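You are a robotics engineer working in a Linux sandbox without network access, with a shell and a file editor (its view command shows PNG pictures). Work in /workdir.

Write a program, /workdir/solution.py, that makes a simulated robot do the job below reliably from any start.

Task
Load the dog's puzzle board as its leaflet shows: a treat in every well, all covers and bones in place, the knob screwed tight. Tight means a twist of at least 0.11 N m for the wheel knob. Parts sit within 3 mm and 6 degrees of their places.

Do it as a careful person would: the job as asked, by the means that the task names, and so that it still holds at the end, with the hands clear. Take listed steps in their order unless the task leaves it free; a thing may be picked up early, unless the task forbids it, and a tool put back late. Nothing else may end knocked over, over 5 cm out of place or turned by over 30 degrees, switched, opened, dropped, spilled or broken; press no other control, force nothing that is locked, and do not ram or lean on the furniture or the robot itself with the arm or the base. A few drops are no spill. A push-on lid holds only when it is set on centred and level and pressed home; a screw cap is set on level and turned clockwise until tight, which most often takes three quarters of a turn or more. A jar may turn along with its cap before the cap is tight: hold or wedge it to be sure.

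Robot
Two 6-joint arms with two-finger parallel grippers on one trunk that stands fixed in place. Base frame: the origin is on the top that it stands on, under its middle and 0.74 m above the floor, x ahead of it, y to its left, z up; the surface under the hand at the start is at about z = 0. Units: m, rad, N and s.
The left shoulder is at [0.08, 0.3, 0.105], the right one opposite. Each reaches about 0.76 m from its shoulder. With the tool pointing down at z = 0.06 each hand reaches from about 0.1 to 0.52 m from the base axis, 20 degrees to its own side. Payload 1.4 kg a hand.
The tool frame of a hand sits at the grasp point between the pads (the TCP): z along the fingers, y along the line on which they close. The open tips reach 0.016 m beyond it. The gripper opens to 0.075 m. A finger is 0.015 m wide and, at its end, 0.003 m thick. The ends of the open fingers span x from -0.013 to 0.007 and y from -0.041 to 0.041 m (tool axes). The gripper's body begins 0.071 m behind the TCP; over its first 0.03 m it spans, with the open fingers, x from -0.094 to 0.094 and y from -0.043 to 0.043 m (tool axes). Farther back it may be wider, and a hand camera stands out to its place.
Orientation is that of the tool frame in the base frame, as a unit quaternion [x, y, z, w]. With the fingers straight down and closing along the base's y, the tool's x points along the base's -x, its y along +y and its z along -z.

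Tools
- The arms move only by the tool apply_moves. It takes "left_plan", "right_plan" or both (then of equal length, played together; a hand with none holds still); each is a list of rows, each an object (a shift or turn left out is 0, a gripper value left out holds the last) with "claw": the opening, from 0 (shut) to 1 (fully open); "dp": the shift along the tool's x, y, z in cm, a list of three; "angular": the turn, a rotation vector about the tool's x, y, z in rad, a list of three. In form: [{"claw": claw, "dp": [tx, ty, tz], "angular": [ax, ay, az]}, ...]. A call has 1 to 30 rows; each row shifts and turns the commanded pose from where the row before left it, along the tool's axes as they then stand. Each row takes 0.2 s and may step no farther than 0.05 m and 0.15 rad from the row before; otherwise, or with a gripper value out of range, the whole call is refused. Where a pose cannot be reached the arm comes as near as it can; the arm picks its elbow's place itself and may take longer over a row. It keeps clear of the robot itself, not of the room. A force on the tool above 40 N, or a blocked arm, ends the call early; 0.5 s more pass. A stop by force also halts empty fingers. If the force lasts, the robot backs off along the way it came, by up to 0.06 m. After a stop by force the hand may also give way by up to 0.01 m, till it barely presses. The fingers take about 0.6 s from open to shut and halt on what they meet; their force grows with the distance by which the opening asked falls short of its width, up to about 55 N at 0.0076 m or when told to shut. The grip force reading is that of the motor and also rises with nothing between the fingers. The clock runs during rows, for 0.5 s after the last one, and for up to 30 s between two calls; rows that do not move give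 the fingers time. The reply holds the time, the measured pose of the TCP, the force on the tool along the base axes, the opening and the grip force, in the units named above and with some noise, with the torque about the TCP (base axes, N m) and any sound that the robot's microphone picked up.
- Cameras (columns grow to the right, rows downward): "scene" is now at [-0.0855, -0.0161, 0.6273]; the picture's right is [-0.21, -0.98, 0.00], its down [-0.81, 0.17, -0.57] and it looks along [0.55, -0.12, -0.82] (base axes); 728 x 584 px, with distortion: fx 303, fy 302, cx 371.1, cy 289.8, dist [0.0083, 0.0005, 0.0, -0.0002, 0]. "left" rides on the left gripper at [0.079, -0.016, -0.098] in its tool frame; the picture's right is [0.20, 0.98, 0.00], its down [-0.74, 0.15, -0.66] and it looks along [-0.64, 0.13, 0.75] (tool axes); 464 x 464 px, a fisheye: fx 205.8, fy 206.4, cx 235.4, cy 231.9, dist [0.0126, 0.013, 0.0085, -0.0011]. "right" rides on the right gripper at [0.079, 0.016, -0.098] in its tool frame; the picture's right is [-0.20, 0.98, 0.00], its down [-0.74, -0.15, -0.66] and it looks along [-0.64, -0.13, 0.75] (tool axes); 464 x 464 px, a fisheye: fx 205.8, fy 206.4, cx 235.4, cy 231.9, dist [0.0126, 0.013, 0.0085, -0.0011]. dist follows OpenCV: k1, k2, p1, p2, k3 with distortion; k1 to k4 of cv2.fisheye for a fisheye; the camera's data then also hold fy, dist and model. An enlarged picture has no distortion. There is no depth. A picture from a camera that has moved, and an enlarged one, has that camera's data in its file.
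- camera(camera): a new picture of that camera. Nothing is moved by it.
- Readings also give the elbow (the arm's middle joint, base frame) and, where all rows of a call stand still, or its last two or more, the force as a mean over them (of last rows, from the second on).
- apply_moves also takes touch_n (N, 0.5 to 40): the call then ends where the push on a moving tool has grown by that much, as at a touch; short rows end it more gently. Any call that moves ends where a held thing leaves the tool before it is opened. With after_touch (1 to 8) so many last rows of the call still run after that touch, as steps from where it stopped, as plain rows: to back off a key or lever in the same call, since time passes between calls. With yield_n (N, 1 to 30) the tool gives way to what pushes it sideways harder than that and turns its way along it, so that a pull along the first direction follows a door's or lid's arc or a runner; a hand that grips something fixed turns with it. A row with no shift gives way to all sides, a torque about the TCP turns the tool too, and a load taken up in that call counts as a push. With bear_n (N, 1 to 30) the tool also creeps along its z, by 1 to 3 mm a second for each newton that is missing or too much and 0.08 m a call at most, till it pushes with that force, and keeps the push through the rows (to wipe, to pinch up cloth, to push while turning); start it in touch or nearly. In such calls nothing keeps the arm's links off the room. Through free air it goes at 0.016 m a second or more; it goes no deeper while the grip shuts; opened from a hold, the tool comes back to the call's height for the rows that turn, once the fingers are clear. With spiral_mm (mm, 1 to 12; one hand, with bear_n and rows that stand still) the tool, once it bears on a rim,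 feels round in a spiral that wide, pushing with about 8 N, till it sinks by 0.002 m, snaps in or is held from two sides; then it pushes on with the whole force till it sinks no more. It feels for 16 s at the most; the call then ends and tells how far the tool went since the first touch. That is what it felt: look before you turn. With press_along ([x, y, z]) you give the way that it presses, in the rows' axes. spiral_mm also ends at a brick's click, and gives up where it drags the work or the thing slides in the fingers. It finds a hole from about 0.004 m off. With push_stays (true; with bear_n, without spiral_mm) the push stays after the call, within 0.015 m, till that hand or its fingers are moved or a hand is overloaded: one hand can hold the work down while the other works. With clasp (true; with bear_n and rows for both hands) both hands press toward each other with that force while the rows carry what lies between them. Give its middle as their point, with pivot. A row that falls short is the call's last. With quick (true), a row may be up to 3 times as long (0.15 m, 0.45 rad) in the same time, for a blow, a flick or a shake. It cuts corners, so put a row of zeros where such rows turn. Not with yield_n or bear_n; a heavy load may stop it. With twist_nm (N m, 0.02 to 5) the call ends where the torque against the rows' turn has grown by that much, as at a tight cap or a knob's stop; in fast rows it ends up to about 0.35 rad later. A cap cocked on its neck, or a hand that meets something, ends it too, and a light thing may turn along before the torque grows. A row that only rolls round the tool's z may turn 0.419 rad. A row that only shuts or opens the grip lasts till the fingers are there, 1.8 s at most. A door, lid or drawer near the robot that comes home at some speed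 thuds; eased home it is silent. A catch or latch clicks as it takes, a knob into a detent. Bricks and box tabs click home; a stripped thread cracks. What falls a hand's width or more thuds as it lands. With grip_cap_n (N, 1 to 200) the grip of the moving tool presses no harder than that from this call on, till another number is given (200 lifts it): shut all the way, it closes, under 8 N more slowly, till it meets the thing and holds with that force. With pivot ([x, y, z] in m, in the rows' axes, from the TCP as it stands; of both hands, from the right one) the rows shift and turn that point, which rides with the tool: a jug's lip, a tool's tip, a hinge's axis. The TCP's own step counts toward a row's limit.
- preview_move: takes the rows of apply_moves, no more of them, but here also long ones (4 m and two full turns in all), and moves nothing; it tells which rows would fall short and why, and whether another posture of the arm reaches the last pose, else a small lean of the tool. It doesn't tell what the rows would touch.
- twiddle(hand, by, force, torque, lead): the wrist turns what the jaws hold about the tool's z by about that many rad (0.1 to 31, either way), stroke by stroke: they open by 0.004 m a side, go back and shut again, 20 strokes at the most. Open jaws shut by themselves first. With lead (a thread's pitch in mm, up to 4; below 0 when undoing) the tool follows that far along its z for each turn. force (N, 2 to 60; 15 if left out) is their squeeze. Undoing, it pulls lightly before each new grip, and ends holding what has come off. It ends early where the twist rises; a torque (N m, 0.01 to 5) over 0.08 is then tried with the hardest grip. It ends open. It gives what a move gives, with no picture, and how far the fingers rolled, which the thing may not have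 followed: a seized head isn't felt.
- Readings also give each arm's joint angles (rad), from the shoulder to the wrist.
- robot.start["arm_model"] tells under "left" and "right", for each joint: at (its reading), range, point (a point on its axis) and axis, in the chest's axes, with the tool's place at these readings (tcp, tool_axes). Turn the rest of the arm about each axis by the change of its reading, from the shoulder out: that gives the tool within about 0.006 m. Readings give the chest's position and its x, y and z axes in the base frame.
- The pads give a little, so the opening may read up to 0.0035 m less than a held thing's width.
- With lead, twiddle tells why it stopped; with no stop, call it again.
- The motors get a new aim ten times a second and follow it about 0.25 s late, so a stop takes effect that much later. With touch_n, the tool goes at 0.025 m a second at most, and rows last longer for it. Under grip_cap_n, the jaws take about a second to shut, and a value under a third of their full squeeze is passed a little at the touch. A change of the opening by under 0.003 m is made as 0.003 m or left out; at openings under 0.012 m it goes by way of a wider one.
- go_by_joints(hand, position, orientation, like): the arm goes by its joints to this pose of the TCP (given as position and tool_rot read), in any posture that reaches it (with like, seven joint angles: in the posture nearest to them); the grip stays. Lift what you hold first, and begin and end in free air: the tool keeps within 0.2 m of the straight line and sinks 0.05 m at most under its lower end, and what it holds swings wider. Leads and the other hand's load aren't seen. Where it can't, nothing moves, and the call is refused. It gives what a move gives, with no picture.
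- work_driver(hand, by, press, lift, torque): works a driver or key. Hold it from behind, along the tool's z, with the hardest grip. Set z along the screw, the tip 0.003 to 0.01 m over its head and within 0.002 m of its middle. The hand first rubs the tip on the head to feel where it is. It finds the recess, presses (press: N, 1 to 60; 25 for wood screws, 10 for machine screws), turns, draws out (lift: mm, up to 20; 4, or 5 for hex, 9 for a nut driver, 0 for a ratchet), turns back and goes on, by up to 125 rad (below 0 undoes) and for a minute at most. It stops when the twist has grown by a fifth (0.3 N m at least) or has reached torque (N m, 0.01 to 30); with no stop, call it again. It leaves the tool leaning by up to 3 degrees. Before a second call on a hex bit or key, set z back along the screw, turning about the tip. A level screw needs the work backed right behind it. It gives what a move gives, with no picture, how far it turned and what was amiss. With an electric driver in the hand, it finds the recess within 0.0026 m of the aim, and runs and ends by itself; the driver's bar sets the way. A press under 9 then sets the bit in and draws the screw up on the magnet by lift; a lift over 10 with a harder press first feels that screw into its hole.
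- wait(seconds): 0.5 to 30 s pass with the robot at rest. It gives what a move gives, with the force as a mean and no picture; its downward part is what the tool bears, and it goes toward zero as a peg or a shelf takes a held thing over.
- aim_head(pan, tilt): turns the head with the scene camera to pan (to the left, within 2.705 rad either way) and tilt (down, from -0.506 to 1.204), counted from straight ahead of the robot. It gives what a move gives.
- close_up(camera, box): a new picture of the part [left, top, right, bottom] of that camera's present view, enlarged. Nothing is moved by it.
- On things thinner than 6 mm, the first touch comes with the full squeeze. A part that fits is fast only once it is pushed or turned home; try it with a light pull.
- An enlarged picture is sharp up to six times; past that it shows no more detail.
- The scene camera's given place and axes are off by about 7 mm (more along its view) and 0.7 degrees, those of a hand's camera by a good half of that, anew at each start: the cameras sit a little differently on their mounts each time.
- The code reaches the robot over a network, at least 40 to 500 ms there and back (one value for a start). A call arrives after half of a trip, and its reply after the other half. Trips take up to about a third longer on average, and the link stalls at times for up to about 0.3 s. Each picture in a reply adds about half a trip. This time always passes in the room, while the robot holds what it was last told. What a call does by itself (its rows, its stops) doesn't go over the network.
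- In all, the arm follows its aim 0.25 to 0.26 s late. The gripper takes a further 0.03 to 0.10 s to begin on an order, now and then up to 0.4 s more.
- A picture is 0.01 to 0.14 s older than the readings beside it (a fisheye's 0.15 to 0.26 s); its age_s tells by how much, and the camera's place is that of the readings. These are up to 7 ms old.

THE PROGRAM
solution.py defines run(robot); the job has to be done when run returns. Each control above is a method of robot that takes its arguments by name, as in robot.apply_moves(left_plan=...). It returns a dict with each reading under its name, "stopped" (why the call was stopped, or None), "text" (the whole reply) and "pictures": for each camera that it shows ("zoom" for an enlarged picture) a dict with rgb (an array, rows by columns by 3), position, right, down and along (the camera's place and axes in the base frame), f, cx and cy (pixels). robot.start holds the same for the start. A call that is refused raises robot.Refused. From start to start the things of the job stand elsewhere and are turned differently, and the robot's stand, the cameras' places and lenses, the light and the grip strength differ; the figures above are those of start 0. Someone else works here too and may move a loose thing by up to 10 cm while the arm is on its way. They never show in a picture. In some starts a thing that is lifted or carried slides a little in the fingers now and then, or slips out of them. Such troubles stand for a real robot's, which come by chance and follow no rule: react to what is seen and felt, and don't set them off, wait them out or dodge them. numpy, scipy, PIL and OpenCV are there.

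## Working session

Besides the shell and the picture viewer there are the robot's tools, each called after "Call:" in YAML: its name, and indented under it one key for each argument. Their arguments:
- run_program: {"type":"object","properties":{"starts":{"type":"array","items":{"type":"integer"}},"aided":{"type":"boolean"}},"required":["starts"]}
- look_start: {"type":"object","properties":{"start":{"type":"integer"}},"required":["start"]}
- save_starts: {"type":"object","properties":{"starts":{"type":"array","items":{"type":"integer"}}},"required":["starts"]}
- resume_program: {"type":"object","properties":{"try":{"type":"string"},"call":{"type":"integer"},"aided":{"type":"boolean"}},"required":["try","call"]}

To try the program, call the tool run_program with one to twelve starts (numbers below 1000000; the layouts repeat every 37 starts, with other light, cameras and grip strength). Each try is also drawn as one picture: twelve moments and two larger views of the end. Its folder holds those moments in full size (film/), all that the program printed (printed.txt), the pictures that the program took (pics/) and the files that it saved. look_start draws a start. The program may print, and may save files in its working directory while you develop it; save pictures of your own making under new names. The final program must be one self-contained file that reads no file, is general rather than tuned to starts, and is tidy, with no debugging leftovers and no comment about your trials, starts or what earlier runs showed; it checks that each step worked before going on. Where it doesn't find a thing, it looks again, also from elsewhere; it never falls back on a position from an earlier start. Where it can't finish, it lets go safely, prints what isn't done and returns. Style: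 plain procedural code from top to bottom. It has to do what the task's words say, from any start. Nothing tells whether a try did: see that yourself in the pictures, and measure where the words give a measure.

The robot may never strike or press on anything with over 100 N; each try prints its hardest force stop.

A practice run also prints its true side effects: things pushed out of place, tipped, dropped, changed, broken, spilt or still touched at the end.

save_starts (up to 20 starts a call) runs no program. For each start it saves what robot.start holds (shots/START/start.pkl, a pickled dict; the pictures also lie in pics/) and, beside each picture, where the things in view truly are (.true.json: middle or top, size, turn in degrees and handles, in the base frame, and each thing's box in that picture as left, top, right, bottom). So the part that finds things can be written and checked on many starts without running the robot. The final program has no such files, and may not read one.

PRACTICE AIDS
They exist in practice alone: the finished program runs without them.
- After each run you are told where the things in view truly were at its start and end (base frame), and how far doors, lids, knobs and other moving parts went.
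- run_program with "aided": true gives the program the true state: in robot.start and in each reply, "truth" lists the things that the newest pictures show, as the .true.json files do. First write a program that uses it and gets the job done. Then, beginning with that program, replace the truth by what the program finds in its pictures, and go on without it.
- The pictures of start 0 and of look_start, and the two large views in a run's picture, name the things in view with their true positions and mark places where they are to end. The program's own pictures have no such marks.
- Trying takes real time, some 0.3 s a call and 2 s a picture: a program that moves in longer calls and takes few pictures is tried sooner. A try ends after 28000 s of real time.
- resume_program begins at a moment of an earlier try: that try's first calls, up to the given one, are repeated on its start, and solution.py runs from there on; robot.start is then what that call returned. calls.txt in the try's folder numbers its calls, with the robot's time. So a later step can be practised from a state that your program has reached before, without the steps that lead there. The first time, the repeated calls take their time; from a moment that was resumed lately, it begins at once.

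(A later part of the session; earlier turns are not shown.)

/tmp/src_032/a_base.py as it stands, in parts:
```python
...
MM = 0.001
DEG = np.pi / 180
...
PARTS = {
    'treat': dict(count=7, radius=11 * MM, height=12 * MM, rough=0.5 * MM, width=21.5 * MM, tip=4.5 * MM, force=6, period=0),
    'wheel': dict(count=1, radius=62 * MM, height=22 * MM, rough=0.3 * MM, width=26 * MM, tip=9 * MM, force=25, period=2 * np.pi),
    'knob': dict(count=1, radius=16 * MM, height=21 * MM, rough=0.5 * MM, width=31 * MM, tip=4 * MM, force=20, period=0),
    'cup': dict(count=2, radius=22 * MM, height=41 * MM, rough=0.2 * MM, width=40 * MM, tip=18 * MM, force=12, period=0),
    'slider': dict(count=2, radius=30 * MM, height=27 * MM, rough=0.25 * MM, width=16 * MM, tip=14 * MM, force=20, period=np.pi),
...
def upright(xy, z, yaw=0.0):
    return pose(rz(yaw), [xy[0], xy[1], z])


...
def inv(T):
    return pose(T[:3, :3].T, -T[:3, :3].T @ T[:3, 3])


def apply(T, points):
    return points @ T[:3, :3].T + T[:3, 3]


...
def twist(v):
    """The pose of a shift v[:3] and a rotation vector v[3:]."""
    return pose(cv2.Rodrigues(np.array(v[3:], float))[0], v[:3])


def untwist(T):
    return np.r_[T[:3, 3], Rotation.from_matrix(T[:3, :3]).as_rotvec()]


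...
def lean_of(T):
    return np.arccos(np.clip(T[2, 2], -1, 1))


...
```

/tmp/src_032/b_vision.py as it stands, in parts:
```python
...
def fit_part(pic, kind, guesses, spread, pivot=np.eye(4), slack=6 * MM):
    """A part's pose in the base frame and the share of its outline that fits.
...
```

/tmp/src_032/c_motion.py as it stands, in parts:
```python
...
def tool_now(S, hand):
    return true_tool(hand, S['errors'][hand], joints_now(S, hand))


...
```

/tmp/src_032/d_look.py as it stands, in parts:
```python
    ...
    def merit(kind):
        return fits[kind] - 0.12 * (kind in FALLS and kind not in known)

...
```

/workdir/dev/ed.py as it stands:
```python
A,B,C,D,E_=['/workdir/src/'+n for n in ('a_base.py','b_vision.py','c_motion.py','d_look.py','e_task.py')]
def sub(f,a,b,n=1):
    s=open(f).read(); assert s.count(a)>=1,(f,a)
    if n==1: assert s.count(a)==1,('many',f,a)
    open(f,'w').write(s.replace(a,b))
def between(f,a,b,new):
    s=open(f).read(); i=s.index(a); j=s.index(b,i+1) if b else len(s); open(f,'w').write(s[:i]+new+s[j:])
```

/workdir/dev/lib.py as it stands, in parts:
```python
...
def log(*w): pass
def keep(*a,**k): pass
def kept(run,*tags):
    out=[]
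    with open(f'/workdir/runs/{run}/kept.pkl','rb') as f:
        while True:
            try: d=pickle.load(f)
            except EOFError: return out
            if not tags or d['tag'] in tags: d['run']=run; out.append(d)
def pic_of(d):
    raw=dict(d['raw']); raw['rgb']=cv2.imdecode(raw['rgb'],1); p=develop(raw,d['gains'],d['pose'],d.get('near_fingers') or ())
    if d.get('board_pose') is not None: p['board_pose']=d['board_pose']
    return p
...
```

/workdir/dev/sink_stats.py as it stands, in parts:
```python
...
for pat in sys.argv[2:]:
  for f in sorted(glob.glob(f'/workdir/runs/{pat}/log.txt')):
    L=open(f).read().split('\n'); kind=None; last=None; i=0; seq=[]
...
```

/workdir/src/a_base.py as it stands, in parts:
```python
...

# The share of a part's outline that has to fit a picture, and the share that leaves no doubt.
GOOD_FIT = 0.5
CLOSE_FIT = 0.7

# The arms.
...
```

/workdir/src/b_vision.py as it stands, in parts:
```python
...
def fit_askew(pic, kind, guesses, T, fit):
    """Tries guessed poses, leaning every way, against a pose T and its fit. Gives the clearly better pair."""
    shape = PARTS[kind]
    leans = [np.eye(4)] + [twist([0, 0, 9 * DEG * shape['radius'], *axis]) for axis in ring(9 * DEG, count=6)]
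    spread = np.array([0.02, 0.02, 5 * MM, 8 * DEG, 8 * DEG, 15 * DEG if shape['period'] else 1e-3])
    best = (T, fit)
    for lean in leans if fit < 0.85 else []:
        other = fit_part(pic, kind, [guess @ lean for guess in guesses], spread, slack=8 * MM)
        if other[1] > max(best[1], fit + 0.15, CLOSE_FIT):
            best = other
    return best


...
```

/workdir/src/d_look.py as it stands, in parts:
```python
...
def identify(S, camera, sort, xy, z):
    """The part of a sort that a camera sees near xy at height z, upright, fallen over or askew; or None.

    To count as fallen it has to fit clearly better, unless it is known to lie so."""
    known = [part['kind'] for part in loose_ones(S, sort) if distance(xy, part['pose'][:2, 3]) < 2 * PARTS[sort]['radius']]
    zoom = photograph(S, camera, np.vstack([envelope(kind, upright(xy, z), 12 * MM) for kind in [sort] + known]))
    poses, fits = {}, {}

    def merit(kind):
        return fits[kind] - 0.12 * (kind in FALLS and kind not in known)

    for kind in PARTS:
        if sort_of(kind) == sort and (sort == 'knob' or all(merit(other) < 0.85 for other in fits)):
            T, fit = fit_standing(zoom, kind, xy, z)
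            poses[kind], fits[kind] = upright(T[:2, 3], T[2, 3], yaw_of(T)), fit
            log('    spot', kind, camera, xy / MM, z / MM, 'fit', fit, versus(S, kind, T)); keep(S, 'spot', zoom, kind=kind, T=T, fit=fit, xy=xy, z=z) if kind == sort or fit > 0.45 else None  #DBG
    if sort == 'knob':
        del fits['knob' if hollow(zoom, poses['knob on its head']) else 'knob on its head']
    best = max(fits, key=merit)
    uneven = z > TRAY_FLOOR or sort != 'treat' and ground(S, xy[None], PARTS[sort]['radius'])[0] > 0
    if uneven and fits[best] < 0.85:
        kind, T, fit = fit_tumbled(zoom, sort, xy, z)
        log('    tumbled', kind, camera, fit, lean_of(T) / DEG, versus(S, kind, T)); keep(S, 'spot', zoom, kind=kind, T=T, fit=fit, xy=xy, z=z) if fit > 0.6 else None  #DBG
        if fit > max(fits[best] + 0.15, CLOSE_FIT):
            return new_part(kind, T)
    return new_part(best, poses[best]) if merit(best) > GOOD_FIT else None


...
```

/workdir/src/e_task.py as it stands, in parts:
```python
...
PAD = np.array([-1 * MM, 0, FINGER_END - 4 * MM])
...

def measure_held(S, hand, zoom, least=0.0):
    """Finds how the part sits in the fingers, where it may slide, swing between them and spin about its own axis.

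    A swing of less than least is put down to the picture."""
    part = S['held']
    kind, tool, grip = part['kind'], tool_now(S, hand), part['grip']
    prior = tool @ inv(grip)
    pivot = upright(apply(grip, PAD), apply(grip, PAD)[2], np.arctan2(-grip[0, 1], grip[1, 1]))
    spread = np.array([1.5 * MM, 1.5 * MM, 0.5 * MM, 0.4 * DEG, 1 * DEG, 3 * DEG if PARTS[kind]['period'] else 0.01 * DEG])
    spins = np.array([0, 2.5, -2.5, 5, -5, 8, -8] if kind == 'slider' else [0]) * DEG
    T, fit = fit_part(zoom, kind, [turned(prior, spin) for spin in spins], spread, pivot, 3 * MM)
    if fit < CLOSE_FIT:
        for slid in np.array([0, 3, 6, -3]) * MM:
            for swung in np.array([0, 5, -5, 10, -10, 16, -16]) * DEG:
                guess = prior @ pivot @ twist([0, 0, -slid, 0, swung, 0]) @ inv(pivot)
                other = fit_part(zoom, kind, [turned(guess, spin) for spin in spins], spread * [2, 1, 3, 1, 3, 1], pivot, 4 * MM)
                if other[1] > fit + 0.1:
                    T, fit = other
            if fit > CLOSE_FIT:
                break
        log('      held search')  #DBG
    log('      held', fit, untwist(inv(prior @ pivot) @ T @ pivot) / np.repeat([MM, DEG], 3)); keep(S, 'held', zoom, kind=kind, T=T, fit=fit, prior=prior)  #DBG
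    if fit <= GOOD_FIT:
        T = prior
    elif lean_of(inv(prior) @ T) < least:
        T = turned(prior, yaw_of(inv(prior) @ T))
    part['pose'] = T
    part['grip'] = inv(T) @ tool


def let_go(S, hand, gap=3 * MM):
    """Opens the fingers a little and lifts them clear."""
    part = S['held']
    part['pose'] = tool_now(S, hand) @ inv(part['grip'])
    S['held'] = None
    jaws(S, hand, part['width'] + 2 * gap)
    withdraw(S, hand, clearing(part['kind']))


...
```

```bash
cd /workdir && python - <<'EOF'
import sys; sys.path.insert(0,'dev')
from ed import *
between(E_,"def measure_held(S, hand, zoom, least=0.0):","def let_go(",'''def measure_held(S, hand, zoom, least=0.0):
    """Finds how the part sits in the fingers, where it may have slid, swung and spun.

    Unless the outline fits all round, a swing of less than least is put down to the picture."""
    part = S['held']
    kind, tool, grip = part['kind'], tool_now(S, hand), part['grip']
    prior = tool @ inv(grip)
    pivot = upright(apply(grip, PAD), apply(grip, PAD)[2], np.arctan2(-grip[0, 1], grip[1, 1]))
    spin = 3 * DEG if PARTS[kind]['period'] else 0.01 * DEG
    T, fit = fit_part(zoom, kind, [prior], np.array([1.5 * MM, 1.5 * MM, 0.5 * MM, 0.4 * DEG, 1 * DEG, spin]), pivot, 3 * MM)
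    if fit < FULL_FIT:
        spread = np.array([2 * MM, 1 * MM, 2 * MM, 2.5 * DEG, 6 * DEG, spin])
        guesses = [prior @ pivot @ twist(jolt) @ inv(pivot) for jolt in S['dice'].normal(0, spread, (50, 6))]
        other = max((fit_part(zoom, kind, [guess], spread, pivot, 5 * MM) for guess in guesses), key=lambda found: found[1])
        log('      held search', fit, other[1])  #DBG
        if other[1] > fit + 0.1:
            T, fit = other
    log('      held', fit, untwist(inv(prior @ pivot) @ T @ pivot) / np.repeat([MM, DEG], 3)); keep(S, 'held', zoom, kind=kind, T=T, fit=fit, prior=prior)  #DBG
    believed = fit > FULL_FIT or fit > GOOD_FIT and lean_of(inv(prior) @ T) >= least
    part['pose'] = T if believed else prior
    part['grip'] = inv(part['pose']) @ tool


''')
sub(A,"""# The share of a part's outline that has to fit a picture, and the share that leaves no doubt.
GOOD_FIT = 0.5
CLOSE_FIT = 0.7
""","""# The share of a part's outline that has to fit a picture, that leaves little doubt, and that can't be bettered.
GOOD_FIT = 0.5
CLOSE_FIT = 0.7
FULL_FIT = 0.85
""")
sub(B,"for lean in leans if fit < 0.85 else []:","for lean in leans if fit < FULL_FIT else []:")
sub(D,"merit(other) < 0.85","merit(other) < FULL_FIT")
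sub(D,"fits[best] < 0.85","fits[best] < FULL_FIT")
EOF
cd dev; cat > held_eval.py <<'EOF'
from lib import *
import lib,glob
for pat in sys.argv[1:]:
  for r in sorted(glob.glob(f'/workdir/runs/{pat}')):
    r=r.split('/')[-1]; n=0
    for d in kept(r,'held'):
        moved=untwist(inv(d['prior'])@d['T'])/np.repeat([MM,DEG],3)
        if d['fit']>0.85 and abs(moved).max()<2.5: continue
        p=pic_of(d); kind=d['kind']
        S=dict(dice=np.random.default_rng(0),held=dict(kind=kind,grip=inv(d['prior'])@d['tool'],pose=d['prior'])); lib.tool_now=lambda S,h: d['tool']
        got={}; lib.keep=lambda S,tag,pic,**m: got.update(m)
        t=time.time(); measure_held(S,d['hand'],p)
        f=lambda T: np.r_[(inv(d['board_pose'])@T)[2,3]/MM,lean_of(inv(d['board_pose'])@T)/DEG].round(1)
        print(r[4:],kind,d['n'],round(d['fit'],2),'->',round(got['fit'],2),'z,lean prior',f(d['prior']),'old',f(d['T']),'new',f(got['T']),'d',(untwist(inv(d['T'])@got['T'])/np.repeat([MM,DEG],3)).round(1),round(time.time()-t,1),flush=True)
EOF
python held_eval.py "032*" | cut -c1-190
```

```text
start43 treat 67 0.8 -> 0.79 z,lean prior [22.1  0.7] old [22.   1.2] new [22.   1.2] d [ 0. -0. -0.  0. -0.  0.] 1.2
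start43 treat 69 0.75 -> 0.87 z,lean prior [3.4 0.3] old [3.3 0.4] new [3.1 7.7] d [ 0.5 -0.3 -0.2 -4.9 -5.5 -0. ] 1.3
start43 treat 94 0.77 -> 0.77 z,lean prior [20.1  0.4] old [19.4  0.5] new [19.4  0.5] d [-0.1  0.   0.1  0.   0.  -0. ] 1.4
start43 treat 96 0.77 -> 0.8 z,lean prior [2.3 0.2] old [2.1 0.7] new [2.  0.7] d [ 0.1 -0.  -0.1  0.1 -0.  -0. ] 1.6
start43 treat 103 0.8 -> 0.81 z,lean prior [21.8  0.3] old [22.4  0.3] new [22.5  0.3] d [ 0.  -0.   0.1 -0.   0.  -0. ] 1.4
start43 treat 105 0.71 -> 0.72 z,lean prior [3.6 0.3] old [4.2 0.2] new [4.1 0.2] d [-0.   0.  -0.1  0.  -0.  -0. ] 1.5
start43 knob 167 0.84 -> 0.84 z,lean prior [37.3  0.1] old [37.3  0.3] new [37.3  0.3] d [-0.  0.  0.  0. -0. -0.] 1.5
start43 knob 171 0.83 -> 0.83 z,lean prior [30.9  0.5] old [30.8  0.3] new [30.8  0.3] d [ 0.  0. -0. -0. -0. -0.] 1.4
start43 cup 203 0.82 -> 0.82 z,lean prior [16.4  0.4] old [19.4  0.1] new [19.4  0.1] d [ 0. -0. -0.  0. -0.  0.] 1.6
start43 cup 205 0.81 -> 0.8 z,lean prior [2.5 0.2] old [2.7 0.3] new [2.7 0.3] d [ 0. -0. -0. -0. -0.  0.] 1.6
start43 cup 207 0.82 -> 0.82 z,lean prior [2.9 0.1] old [2.9 0.2] new [2.9 0.2] d [-0. -0. -0.  0.  0. -0.] 1.5
start43 cup 209 0.81 -> 0.83 z,lean prior [3.6 0.1] old [3.7 0.1] new [3.6 0.1] d [-0. -0. -0.  0.  0. -0.] 1.4
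start43 cup 211 0.78 -> 0.76 z,lean prior [-6.5  0.8] old [-6.7  0.8] new [-6.5  0.7] d [-0.1  0.2  0.2  0.2  0.1  0. ] 1.2
start43 slider 237 0.74 -> 0.89 z,lean prior [2.4 0.2] old [2.3 2.2] new [2.6 0.9] d [-0.   0.9  0.3 -2.5  0.6 -0.1] 1.6
start43 slider 239 0.72 -> 0.88 z,lean prior [3.  0.1] old [3.1 0.4] new [3.4 2.4] d [-0.   0.9  0.3 -2.7 -0.1  0.1] 1.4
start43 slider 241 0.82 -> 0.84 z,lean prior [-4.9  1. ] old [-3.4  1.2] new [-3.5  1.2] d [ 0.   0.  -0.1  0.1  0.   0. ] 1.4
start43 bone 248 0.73 -> 0.75 z,lean prior [22.1  0.4] old [22.1  0.4] new [22.1  0.4] d [-0.  0.  0. -0. -0. -0.] 2.1
start43 bone 250 0.78 -> 0.77 z,lean prior [2.5 0.2] old [2.4 0.2] new [2.4 0.2] d [-0.  0.  0. -0. -0. -0.] 1.8
start43 bone 252 0.7 -> 0.7 z,lean prior [4.7 0.3] old [4.8 0.3] new [4.8 0.3] d [ 0. -0.  0.  0.  0.  0.] 1.8
start43 bone 254 0.74 -> 0.73 z,lean prior [2.2 0.1] old [2.2 0.1] new [2.2 0. ] d [ 0. -0.  0. -0. -0. -0.] 2.1
start43 bone 256 0.74 -> 0.73 z,lean prior [2.5 0.1] old [2.3 0.1] new [2.3 0.1] d [-0.  0. -0. -0.  0. -0.] 2.1
start43 bone 258 0.75 -> 0.74 z,lean prior [-4.9  0.2] old [-4.7  0.2] new [-4.7  0.3] d [-0.   0.  -0.   0.1  0.1  0. ] 2.0
start43 bone 265 0.75 -> 0.75 z,lean prior [24.   0.6] old [24.3  0.4] new [24.3  0.4] d [ 0.  0.  0.  0.  0. -0.] 2.0
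start43 bone 267 0.83 -> 0.84 z,lean prior [2.3 0.2] old [2.4 0.8] new [2.4 0.8] d [ 0. -0.  0. -0. -0.  0.] 2.0
start43 bone 269 0.66 -> 0.66 z,lean prior [-5.1  0.5] old [-5.2  0.8] new [-5.2  0.8] d [-0.1  0.  -0.1 -0.1 -0.   0.1] 1.9
start74 treat 122 0.83 -> 0.95 z,lean prior [28.3  0.3] old [28.6  0.9] new [28.  12.7] d [  1.2   0.3  -0.6   3.9 -11.3   0.1] 1.2
start74 knob 181 0.83 -> 0.83 z,lean prior [30.8  0.3] old [30.6  0.1] new [30.6  0.1] d [ 0.  0. -0.  0. -0. -0.] 1.4
start74 cup 199 0.65 -> 0.65 z,lean prior [21.8  0.2] old [21.6  0.7] new [21.6  0.7] d [ 0.  0. -0.  0.  0. -0.] 1.4
start74 cup 201 0.65 -> 0.66 z,lean prior [3.2 0.2] old [3.1 0.1] new [3.1 0. ] d [ 0. -0. -0. -0.  0.  0.] 1.4
start74 cup 203 0.62 -> 0.6 z,lean prior [-6.3  0.4] old [-6.1  0.6] new [-6.1  0.6] d [ 0.   0.   0.   0.  -0.1 -0. ] 1.2
start74 cup 212 0.82 -> 0.81 z,lean prior [1.  0.4] old [1.  0.4] new [1.  0.4] d [ 0.  0. -0.  0. -0.  0.] 1.4
start74 slider 240 0.75 -> 0.97 z,lean prior [-1.4  1. ] old [-0.8  1.8] new [-0.6  4. ] d [ 0.5  0.4  0.2  0.3 -2.4  2.4] 1.2
start74 slider 242 0.61 -> 0.89 z,lean prior [-2.   0.8] old [-1.5  2. ] new [-1.1  4.8] d [ 1.   0.8  0.4  0.9 -3.4  3.6] 1.2
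start74 slider 244 0.68 -> 0.85 z,lean prior [-2.9  1.3] old [-1.6  2.7] new [-1.5  5.4] d [ 0.6  0.2  0.1  0.6 -2.9  2.8] 1.3
start74 slider 246 0.64 -> 0.89 z,lean prior [-3.   0.8] old [-2.4  1.3] new [-1.7  5.6] d [ 0.6  2.3  0.7  1.1 -5.3  0.5] 1.3
start74 slider 248 0.64 -> 0.96 z,lean prior [5.2 0.3] old [6.8 6.6] new [6.1 5.9] d [ 0.3 -2.9 -0.4 -5.5 -2.7  2.7] 1.3
start74 slider 250 0.64 -> 0.93 z,lean prior [3.4 0.2] old [0.5 1.2] new [3.  5.8] d [ 1.6  1.2  2.5 -4.2 -2.5  2.5] 1.3
start74 slider 252 0.7 -> 0.94 z,lean prior [2.8 0.1] old [2.9 0.3] new [5.4 4.7] d [ 1.5  1.2  2.5 -3.8 -2.3  2.3] 1.3
start74 slider 254 0.72 -> 0.93 z,lean prior [-3.2  1. ] old [-1.1  2. ] new [-1.2  3.4] d [ 0.1 -0.1 -0.1 -0.  -1.6  1.6] 1.2
start74 slider 256 0.61 -> 0.9 z,lean prior [-3.4  1.2] old [-2.5  2.3] new [-0.9  3.4] d [ 1.   3.4  1.7  1.6 -3.4  0.7] 1.2
start74 slider 258 0.63 -> 0.87 z,lean prior [-3.9  1.4] old [-1.6  2.6] new [-0.9  4.5] d [ 0.5  2.4  0.8  1.9 -4.7  1.5] 1.1
start74 slider 260 0.58 -> 0.86 z,lean prior [-4.   1.3] old [-3.1  2.9] new [-1.2  4.7] d [ 1.8  4.1  2.1  2.1 -4.9  2.2] 1.0
start74 slider 271 0.82 -> 0.82 z,lean prior [-6.7  0.2] old [-8.   0.9] new [-8.3  3. ] d [ 0.2  0.  -0.3  0.2 -2.9 -0.2] 1.2
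start74 bone 293 0.74 -> 0.75 z,lean prior [-6.   0.4] old [-6.   0.8] new [-6.   0.8] d [ 0.  0.  0.  0. -0. -0.] 1.9
start75 treat 69 0.82 -> 0.92 z,lean prior [3.3 0.2] old [3.4 0.8] new [3.4 0.6] d [ 0.1  0.1 -0.1 -0.   0.1 -0. ] 0.0
start75 treat 76 0.83 -> 0.84 z,lean prior [22.9  0.7] old [22.8  1. ] new [22.7  0.9] d [ 0.   0.  -0.1 -0.   0.1  0. ] 1.2
start75 treat 85 0.75 -> 0.76 z,lean prior [20.2  0.3] old [20.3  0.5] new [20.3  0.5] d [ 0. -0.  0. -0. -0. -0.] 1.2
start75 treat 87 0.84 -> 0.87 z,lean prior [2.2 0.1] old [2.1 0.5] new [2.1 0.5] d [-0.  0.  0.  0. -0. -0.] 0.0
start75 treat 94 0.84 -> 0.89 z,lean prior [19.4  0.3] old [18.9  0.4] new [19.   0.5] d [-0.   0.   0.  -0.  -0.1  0. ] 0.0
start75 treat 120 0.78 -> 0.81 z,lean prior [28.6  0.6] old [29.   1.4] new [29.   1.5] d [-0.  -0.   0.  -0.  -0.1  0. ] 1.1
start75 treat 125 0.76 -> 0.79 z,lean prior [25.5  0.8] old [25.3  0.9] new [25.2  0.9] d [ 0.  -0.  -0.1  0.   0.   0. ] 1.2
start75 treat 127 0.75 -> 0.78 z,lean prior [2.1 0.2] old [1.8 0.7] new [1.7 0.7] d [ 0. -0. -0.  0. -0.  0.] 1.3
start75 slider 231 0.81 -> 0.93 z,lean prior [-6.3  0.1] old [-3.6  2.6] new [-3.4  1.7] d [ 0.1  0.8  0.2  2.6 -1.6 -0.1] 1.2
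start75 slider 242 0.85 -> 0.92 z,lean prior [-5.8  0.5] old [-5.6  4.4] new [-2.4  1.7] d [ 0.2 -3.5  3.   5.  -1.3 -0.1] 1.1
start75 bone 262 0.66 -> 0.66 z,lean prior [21.1  0.8] old [21.3  0.5] new [21.3  0.5] d [ 0.  0. -0.  0.  0. -0.] 1.9
start77 treat 67 0.82 -> 0.8 z,lean prior [17.5  0.7] old [17.4  1.2] new [17.4  1.2] d [-0.  0.  0. -0. -0. -0.] 1.5
start77 treat 69 0.81 -> 0.8 z,lean prior [2.4 0.3] old [2.5 0.8] new [2.5 0.8] d [ 0. -0. -0.  0. -0. -0.] 1.4
start77 treat 76 0.83 -> 0.84 z,lean prior [19.6  0.6] old [19.6  0.9] new [19.5  1. ] d [ 0.1  0.  -0.1 -0.  -0.1 -0. ] 1.2
start77 treat 96 0.8 -> 0.8 z,lean prior [22.2  0.5] old [21.9  0.9] new [21.9  0.8] d [-0.  0.  0. -0.  0.  0.] 1.3
start77 treat 98 0.82 -> 0.83 z,lean prior [1.5 0.2] old [1.2 0.7] new [1.2 0.7] d [ 0. -0. -0.  0. -0.  0.] 1.6
start77 knob 165 0.8 -> 0.79 z,lean prior [53.7  0.7] old [53.5  0.2] new [53.5  0.2] d [ 0. -0. -0. -0.  0. -0.] 1.4
start77 slider 241 0.7 -> 0.85 z,lean prior [-5.5  1. ] old [-3.9  1.7] new [-3.4  1.2] d [ 0.   1.6  0.4 -1.4 -0.6  0.1] 1.3
start77 bone 248 0.78 -> 0.78 z,lean prior [17.9  0.4] old [17.7  0.1] new [17.7  0.1] d [ 0. -0.  0. -0. -0.  0.] 2.1
start77 bone 250 0.8 -> 0.77 z,lean prior [3.9 0.1] old [4.  0.5] new [4.1 0.5] d [ 0. -0.  0. -0. -0. -0.] 2.1
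start77 bone 254 0.8 -> 0.8 z,lean prior [-6.1  0. ] old [-6.1  0.3] new [-6.1  0.3] d [-0.  -0.  -0.   0.   0.1 -0. ] 1.9
start79 treat 118 0.83 -> 0.86 z,lean prior [17.5  0.6] old [17.1  0.6] new [16.9  0.6] d [ 0.2  0.1 -0.1  0.1 -0.1  0. ] 0.0
start79 treat 128 0.68 -> 0.69 z,lean prior [28.5  0.5] old [28.5  0.5] new [28.4  0.5] d [ 0.  0. -0.  0. -0.  0.] 1.2
start79 wheel 164 0.78 -> 0.94 z,lean prior [52.5  0.1] old [52.8  0.1] new [52.8  0.1] d [ 0.   0.  -0.   0.   0.  -3.1] 1.8
start79 slider 236 0.58 -> 0.65 z,lean prior [-5.8  0.3] old [-5.7  0.3] new [-5.3  0.2] d [-0.2 -0.2  0.4 -0.  -0.1  0.2] 1.6
start79 slider 249 0.59 -> 0.84 z,lean prior [-6.8  0.3] old [-5.7  0.8] new [-2.5  1.2] d [-0.2  4.8  3.1 -0.8  1.4  0. ] 1.5
start79 bone 269 0.7 -> 0.7 z,lean prior [19.9  0.4] old [20.1  0.5] new [20.1  0.5] d [-0.  0. -0.  0. -0. -0.] 2.3
start79 bone 271 0.82 -> 0.83 z,lean prior [3.1 0.2] old [3.1 0.2] new [3.1 0.2] d [ 0. -0.  0. -0.  0.  0.] 2.0
start82 treat 87 0.81 -> 0.91 z,lean prior [3.  0.1] old [2.8 0.6] new [2.4 5. ] d [ 0.5 -0.2 -0.4 -3.3 -3.   0. ] 1.4
start82 treat 112 0.85 -> 0.84 z,lean prior [21.5  0.4] old [21.5  0.4] new [21.4  0.5] d [ 0.1  0.  -0.1  0.  -0.1  0. ] 1.3
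start82 treat 142 0.83 -> 0.82 z,lean prior [3.1 0.1] old [3.  0.8] new [3.  0.8] d [-0.  0.  0. -0.  0.  0.] 1.4
start82 slider 256 0.77 -> 0.86 z,lean prior [-6.1  0.4] old [-7.1  0.3] new [-7.1  0.6] d [ 0.   0.   0.   0.  -0.4  0.1] 1.2
start82 bone 274 0.72 -> 0.73 z,lean prior [19.5  0.1] old [19.7  0.1] new [19.6  0.1] d [-0. -0. -0. -0.  0. -0.] 2.1
start82 bone 276 0.82 -> 0.82 z,lean prior [2.2 0.2] old [2.  0.2] new [2.  0.2] d [ 0. -0. -0. -0.  0. -0.] 1.9
start83 treat 78 0.79 -> 0.85 z,lean prior [3.6 0.3] old [3.8 0.8] new [3.9 0.8] d [-0.   0.   0.1 -0.  -0.1 -0. ] 0.0
start83 treat 85 0.85 -> 0.9 z,lean prior [18.3  0.5] old [18.1  0.4] new [18.   0.4] d [ 0.1  0.  -0.1  0.  -0.2  0. ] 0.0
start83 treat 107 0.72 -> 0.86 z,lean prior [3.6 0.3] old [3.8 0.7] new [2.8 8.3] d [ 1.1 -0.  -1.  -3.7 -6.7  0. ] 1.1
start83 cup 201 0.74 -> 0.75 z,lean prior [15.5  0.6] old [14.1  0.6] new [14.1  0.6] d [ 0.   0.  -0.   0.   0.1  0.2] 1.3
start83 cup 203 0.64 -> 0.64 z,lean prior [4.3 0.2] old [4.4 0.2] new [4.4 0.1] d [ 0. -0. -0. -0. -0. -0.] 1.4
start83 cup 205 0.64 -> 0.64 z,lean prior [2.2 0.1] old [2.1 0.2] new [2.1 0.2] d [ 0.  0. -0.  0.  0. -0.] 1.5
start83 cup 207 0.62 -> 0.62 z,lean prior [2.2 0.2] old [2.1 0.3] new [2.1 0.3] d [-0. -0. -0. -0.  0.  0.] 1.6
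start83 cup 209 0.62 -> 0.62 z,lean prior [3.4 0.2] old [3.2 0.3] new [3.2 0.4] d [ 0.   0.  -0.   0.   0.1 -0. ] 1.5
start83 cup 211 0.67 -> 0.65 z,lean prior [3.2 0.2] old [3.1 0.3] new [3.  0.5] d [ 0.   0.  -0.1  0.1  0.2 -0. ] 1.5
start83 cup 213 0.39 -> 0.45 z,lean prior [-5.8  0.5] old [-5.3  8.9] new [-6.5  0.7] d [ 7.3  1.  -0.1 -0.3 -8.5 -0.1] 1.3
start83 cup 220 0.8 -> 0.8 z,lean prior [19.9  0.5] old [20.2  0.3] new [20.2  0.3] d [-0.   0.   0.  -0.  -0.  -0.1] 1.6
start83 cup 228 0.78 -> 0.79 z,lean prior [2.1 0.2] old [2.1 0.2] new [2.1 0.2] d [ 0.  0.  0.  0. -0.  0.] 1.5
start83 cup 230 0.73 -> 0.73 z,lean prior [-6.4  0.2] old [-6.3  0.2] new [-6.3  0.2] d [ 0.  0. -0.  0. -0. -0.] 1.3
start83 slider 243 0.63 -> 0.65 z,lean prior [-5.5  0.5] old [-3.9  1.1] new [-3.9  1. ] d [ 0.  -0.  -0.  -0.1 -0.  -0. ] 1.4
start83 slider 258 0.79 -> 0.97 z,lean prior [-3.1  1.3] old [-2.8  1.8] new [-2.2  5.9] d [ 0.2  0.6  0.6  1.3 -4.3  0.4] 1.6
start83 slider 260 0.74 -> 1.0 z,lean prior [-3.  1.] old [-2.8  1.9] new [-1.6  7.1] d [ 0.2  0.6  1.2  0.3 -5.4  0.2] 1.3
start83 slider 262 0.77 -> 1.0 z,lean prior [4.7 1.2] old [4.8 2. ] new [5.5 6. ] d [ 0.2  0.3  0.8  0.5 -4.2  0.3] 1.3
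start83 slider 264 0.79 -> 0.96 z,lean prior [3.7 0.4] old [3.3 1.1] new [4.1 5.3] d [ 0.2  0.4  0.8  0.4 -4.2  0.4] 1.2
start83 slider 266 0.74 -> 0.8 z,lean prior [-7.5  0.5] old [-5.   1.3] new [-4.7  2.2] d [ 0.  -0.   0.3 -0.9 -0.3 -0.1] 1.3
start83 bone 292 0.83 -> 0.78 z,lean prior [-6.1  0.4] old [-5.9  0.4] new [-5.9  0.5] d [-0.  -0.  -0.  -0.   0.1 -0. ] 2.0
start84 treat 152 0.83 -> 0.81 z,lean prior [20.3  0.5] old [20.   0.6] new [19.8  0.5] d [ 0.3  0.  -0.2 -0.  -0.3  0. ] 1.5
start84 cup 226 0.92 -> 0.94 z,lean prior [16.5  0.4] old [19.   0.1] new [19.   0.1] d [ 0.  0. -0. -0. -0. -0.] 0.0
start84 slider 256 0.76 -> 0.85 z,lean prior [-5.8  0.3] old [-3.4  3.7] new [-2.7  0.8] d [ 0.   0.9  0.8  4.3 -0.7  0. ] 1.3
start84 slider 273 0.81 -> 0.85 z,lean prior [-5.1  0.4] old [-4.8  0.7] new [-4.7  0.2] d [ 0.  -0.   0.2 -0.5  0.  -0. ] 1.1
start84 bone 291 0.66 -> 0.67 z,lean prior [21.   0.5] old [21.3  0.5] new [21.3  0.5] d [-0.  0. -0.  0. -0. -0.] 2.1
start84 bone 293 0.79 -> 0.79 z,lean prior [4.  0.1] old [3.9 0.3] new [3.9 0.3] d [ 0.  0. -0.  0. -0. -0.] 2.1
start87 treat 69 0.85 -> 0.87 z,lean prior [2.4 0.4] old [2.4 0.7] new [2.4 0.6] d [ 0.  -0.  -0.1  0.   0.  -0. ] 0.0
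start87 knob 169 0.84 -> 0.85 z,lean prior [30.3  0.3] old [30.5  0.4] new [30.5  0.4] d [ 0. -0. -0.  0. -0.  0.] 0.0
start87 cup 194 0.84 -> 0.84 z,lean prior [-6.8  0.1] old [-6.8  0.4] new [-6.8  0.4] d [ 0.  0. -0.  0. -0.  0.] 1.3
start87 bone 267 0.77 -> 0.76 z,lean prior [18.7  0.5] old [18.9  1.3] new [18.9  1.3] d [-0.  0.  0.  0.  0. -0.] 2.1
start87 bone 269 0.56 -> 0.52 z,lean prior [3.  0.1] old [3.  0.3] new [3.  0.3] d [-0.   0.  -0.   0.1 -0.  -0.1] 2.2
start87 bone 271 0.58 -> 0.58 z,lean prior [3.  0.2] old [3.1 0.4] new [3.1 0.4] d [-0.   0.   0.   0.1  0.1 -0.1] 2.1
start87 bone 273 0.41 -> 0.39 z,lean prior [-5.7  1. ] old [-6.4  0.3] new [-6.4  0. ] d [ 0.1 -0.   0.  -0.2 -0.1  0.1] 1.9
start89 knob 164 0.83 -> 0.83 z,lean prior [-7.4  0.1] old [-6.1  0.7] new [-6.1  0.6] d [-0.  0. -0.  0.  0.  0.] 1.4
start89 knob 169 0.85 -> 0.85 z,lean prior [49.   0.4] old [49.3  0.5] new [49.3  0.4] d [ 0.  0. -0.  0.  0.  0.] 1.3
start89 knob 171 0.84 -> 0.84 z,lean prior [36.7  0.2] old [36.8  0.2] new [36.8  0.2] d [ 0.   0.   0.  -0.  -0.1  0. ] 1.5
start89 cup 209 0.85 -> 0.84 z,lean prior [3.  0.4] old [3.1 0.4] new [3.1 0.4] d [ 0.  0. -0. -0. -0. -0.] 1.5
start89 slider 224 0.81 -> 0.92 z,lean prior [-5.6  0.3] old [-7.2  1.9] new [-6.5  3.6] d [-0.   0.5  0.7  1.9 -1.7  0.5] 1.4
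start89 bone 248 0.73 -> 0.75 z,lean prior [3.3 0.2] old [3.2 0.1] new [3.2 0.1] d [ 0. -0. -0. -0. -0. -0.] 2.2
start89 bone 250 0.72 -> 0.72 z,lean prior [2.7 0.1] old [2.7 0.1] new [2.7 0.1] d [-0.  0.  0.  0.  0.  0.] 2.2
start89 bone 252 0.79 -> 0.75 z,lean prior [4.5 0.5] old [4.6 0.4] new [4.6 0.5] d [ 0.   0.  -0.   0.  -0.1  0. ] 2.1
start89 bone 254 0.77 -> 0.78 z,lean prior [3.  0.2] old [2.9 0.1] new [2.9 0.1] d [ 0.  0. -0.  0. -0.  0.] 2.5
start89 bone 256 0.8 -> 0.8 z,lean prior [-5.7  0.3] old [-5.7  0.5] new [-5.7  0.4] d [-0.   0.   0.   0.   0.1  0. ] 2.3
start89 bone 265 0.8 -> 0.81 z,lean prior [2.9 0.1] old [3.2 0.2] new [3.2 0.2] d [ 0.  0.  0.  0. -0.  0.] 2.2
start89 bone 267 0.79 -> 0.79 z,lean prior [4.  0.1] old [4.  0.1] new [4.  0.1] d [-0. -0. -0.  0.  0.  0.] 2.1
start89 bone 269 0.66 -> 0.65 z,lean prior [-5.4  0.1] old [-5.2  1.9] new [-5.2  1.7] d [ 0.   0.  -0.   0.   0.2 -0.1] 1.7
start91 treat 129 0.72 -> 0.72 z,lean prior [2.  0.3] old [1.7 0.7] new [1.7 0.7] d [-0. -0. -0.  0.  0.  0.] 1.5
start91 knob 173 0.84 -> 0.86 z,lean prior [51.2  0.3] old [51.   0.2] new [51.   0.2] d [ 0.  -0.  -0.  -0.  -0.1 -0. ] 0.0
start91 knob 175 0.83 -> 0.83 z,lean prior [36.8  0. ] old [37.   0.1] new [37.   0.1] d [ 0.  0. -0.  0.  0.  0.] 1.4
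start91 knob 179 0.83 -> 0.84 z,lean prior [36.8  0.1] old [36.7  0.3] new [36.6  0.3] d [ 0. -0. -0. -0.  0. -0.] 1.5
start91 cup 223 0.81 -> 0.82 z,lean prior [-6.4  0.5] old [-6.2  0.8] new [-6.2  0.8] d [-0.  0. -0.  0. -0.  0.] 1.2
start91 slider 247 0.75 -> 0.94 z,lean prior [-5.9  0.4] old [-6.2  0.7] new [-6.6  0.6] d [-0.2  0.7 -0.4 -0.6  0.9 -0.2] 1.3
start91 bone 265 0.8 -> 0.8 z,lean prior [21.5  0.5] old [21.9  1.6] new [21.9  1.5] d [ 0.1  0.   0.1  0.1 -0.  -0.2] 2.3
start91 bone 267 0.65 -> 0.66 z,lean prior [3.  0.3] old [3.2 0.4] new [3.2 0.5] d [ 0.   0.   0.   0.1  0.  -0.1] 2.0
start91 bone 269 0.62 -> 0.61 z,lean prior [2.2 0.1] old [2.2 0.1] new [2.2 0.1] d [ 0.  -0.  -0.  -0.  -0.1 -0. ] 2.1
start91 bone 271 0.51 -> 0.52 z,lean prior [-5.9  0.8] old [-5.6  1.1] new [-5.5  1.2] d [ 0.   0.   0.   0.1 -0.1 -0.1] 1.9
start92 treat 71 0.85 -> 0.9 z,lean prior [23.7  0.5] old [23.4  0.7] new [23.4  0.6] d [ 0.1  0.  -0.1 -0.   0.1  0. ] 0.0
start92 treat 89 0.85 -> 0.86 z,lean prior [20.6  0.3] old [20.5  0.6] new [20.3  0.5] d [ 0.1  0.  -0.1  0.   0.1 -0. ] 0.0
start92 treat 91 0.83 -> 0.94 z,lean prior [3.8 0.3] old [3.8 0.7] new [2.2 7.6] d [ 1.6  0.3 -1.6 -0.5 -6.9 -0.1] 1.3
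start92 treat 109 0.83 -> 0.85 z,lean prior [3.3 0.5] old [3.2 0.7] new [3.1 0.6] d [ 0.   0.  -0.1  0.   0.1 -0. ] 1.3
start92 slider 235 0.78 -> 0.87 z,lean prior [14.4  0.8] old [12.7  1.1] new [12.6  1.2] d [-0.  -0.  -0.1  0.  -0.1  0.1] 0.0
start92 slider 239 0.84 -> 0.84 z,lean prior [3.8 0.1] old [3.7 0.7] new [3.7 0.7] d [-0.  -0.  -0.   0.   0.  -0.1] 1.5
start92 bone 278 0.74 -> 0.74 z,lean prior [21.1  0.7] old [21.2  0.3] new [21.1  0.3] d [ 0. -0. -0. -0. -0. -0.] 2.1
```

```bash
cd /workdir && ls && wc -l src/* && diff -r /tmp/src_032 src
```

```text
build.sh
dev
pics
resume.sh
runs
shots
solution.py
src
start0
tools_layout.py
   330 src/a_base.py
   584 src/b_vision.py
   292 src/c_motion.py
   382 src/d_look.py
   679 src/e_task.py
  2267 total
diff -r /tmp/src_032/a_base.py src/a_base.py
76c76
< # The share of a part's outline that has to fit a picture, and the share that leaves no doubt.
---
> # The share of a part's outline that has to fit a picture, that leaves little doubt, and that can't be bettered.
78a79
> FULL_FIT = 0.85
diff -r /tmp/src_032/b_vision.py src/b_vision.py
523c523
<     for lean in leans if fit < 0.85 else []:
---
>     for lean in leans if fit < FULL_FIT else []:
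diff -r /tmp/src_032/d_look.py src/d_look.py
105c105
<         if sort_of(kind) == sort and (sort == 'knob' or all(merit(other) < 0.85 for other in fits)):
---
>         if sort_of(kind) == sort and (sort == 'knob' or all(merit(other) < FULL_FIT for other in fits)):
113c113
<     if uneven and fits[best] < 0.85:
---
>     if uneven and fits[best] < FULL_FIT:
diff -r /tmp/src_032/e_task.py src/e_task.py
261c261,263
<     """Finds how the part sits in the fingers; a swing of less than least is put down to the picture."""
---
>     """Finds how the part sits in the fingers, where it may have slid, swung and spun.
> 
>     Unless the outline fits all round, a swing of less than least is put down to the picture."""
263,265c265,267
<     kind, tool = part['kind'], tool_now(S, hand)
<     prior = tool @ inv(part['grip'])
<     pivot = part['grip'] @ shift(*PAD)
---
>     kind, tool, grip = part['kind'], tool_now(S, hand), part['grip']
>     prior = tool @ inv(grip)
>     pivot = upright(apply(grip, PAD), apply(grip, PAD)[2], np.arctan2(-grip[0, 1], grip[1, 1]))
267,278c269,276
<     spread = np.array([1.5 * MM, 1.5 * MM, 0.5 * MM, 0.4 * DEG, 1 * DEG, spin])
<     T, fit = fit_part(zoom, kind, [prior], spread, pivot, 3 * MM)
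<     if fit < CLOSE_FIT:
<         for slid in np.array([0, 3, 6, -3]) * MM:
<             for swung in np.array([0, 5, -5, 10, -10, 16, -16]) * DEG:
<                 guess = prior @ pivot @ twist([0, 0, slid, 0, swung, 0]) @ inv(pivot)
<                 other, other_fit = fit_part(zoom, kind, [guess], spread * [2, 1, 3, 1, 3, 1], pivot, 4 * MM)
<                 if other_fit > fit + 0.1:
<                     T, fit = other, other_fit
<             if fit > CLOSE_FIT:
<                 break
<         log('      held search')  #DBG
---
>     T, fit = fit_part(zoom, kind, [prior], np.array([1.5 * MM, 1.5 * MM, 0.5 * MM, 0.4 * DEG, 1 * DEG, spin]), pivot, 3 * MM)
>     if fit < FULL_FIT:
>         spread = np.array([2 * MM, 1 * MM, 2 * MM, 2.5 * DEG, 6 * DEG, spin])
>         guesses = [prior @ pivot @ twist(jolt) @ inv(pivot) for jolt in S['dice'].normal(0, spread, (50, 6))]
>         other = max((fit_part(zoom, kind, [guess], spread, pivot, 5 * MM) for guess in guesses), key=lambda found: found[1])
>         log('      held search', fit, other[1])  #DBG
>         if other[1] > fit + 0.1:
>             T, fit = other
280c278,279
<     part['pose'] = T if fit > GOOD_FIT and lean_of(inv(prior) @ T) >= least else prior
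---
>     believed = fit > FULL_FIT or fit > GOOD_FIT and lean_of(inv(prior) @ T) >= least
>     part['pose'] = T if believed else prior
```

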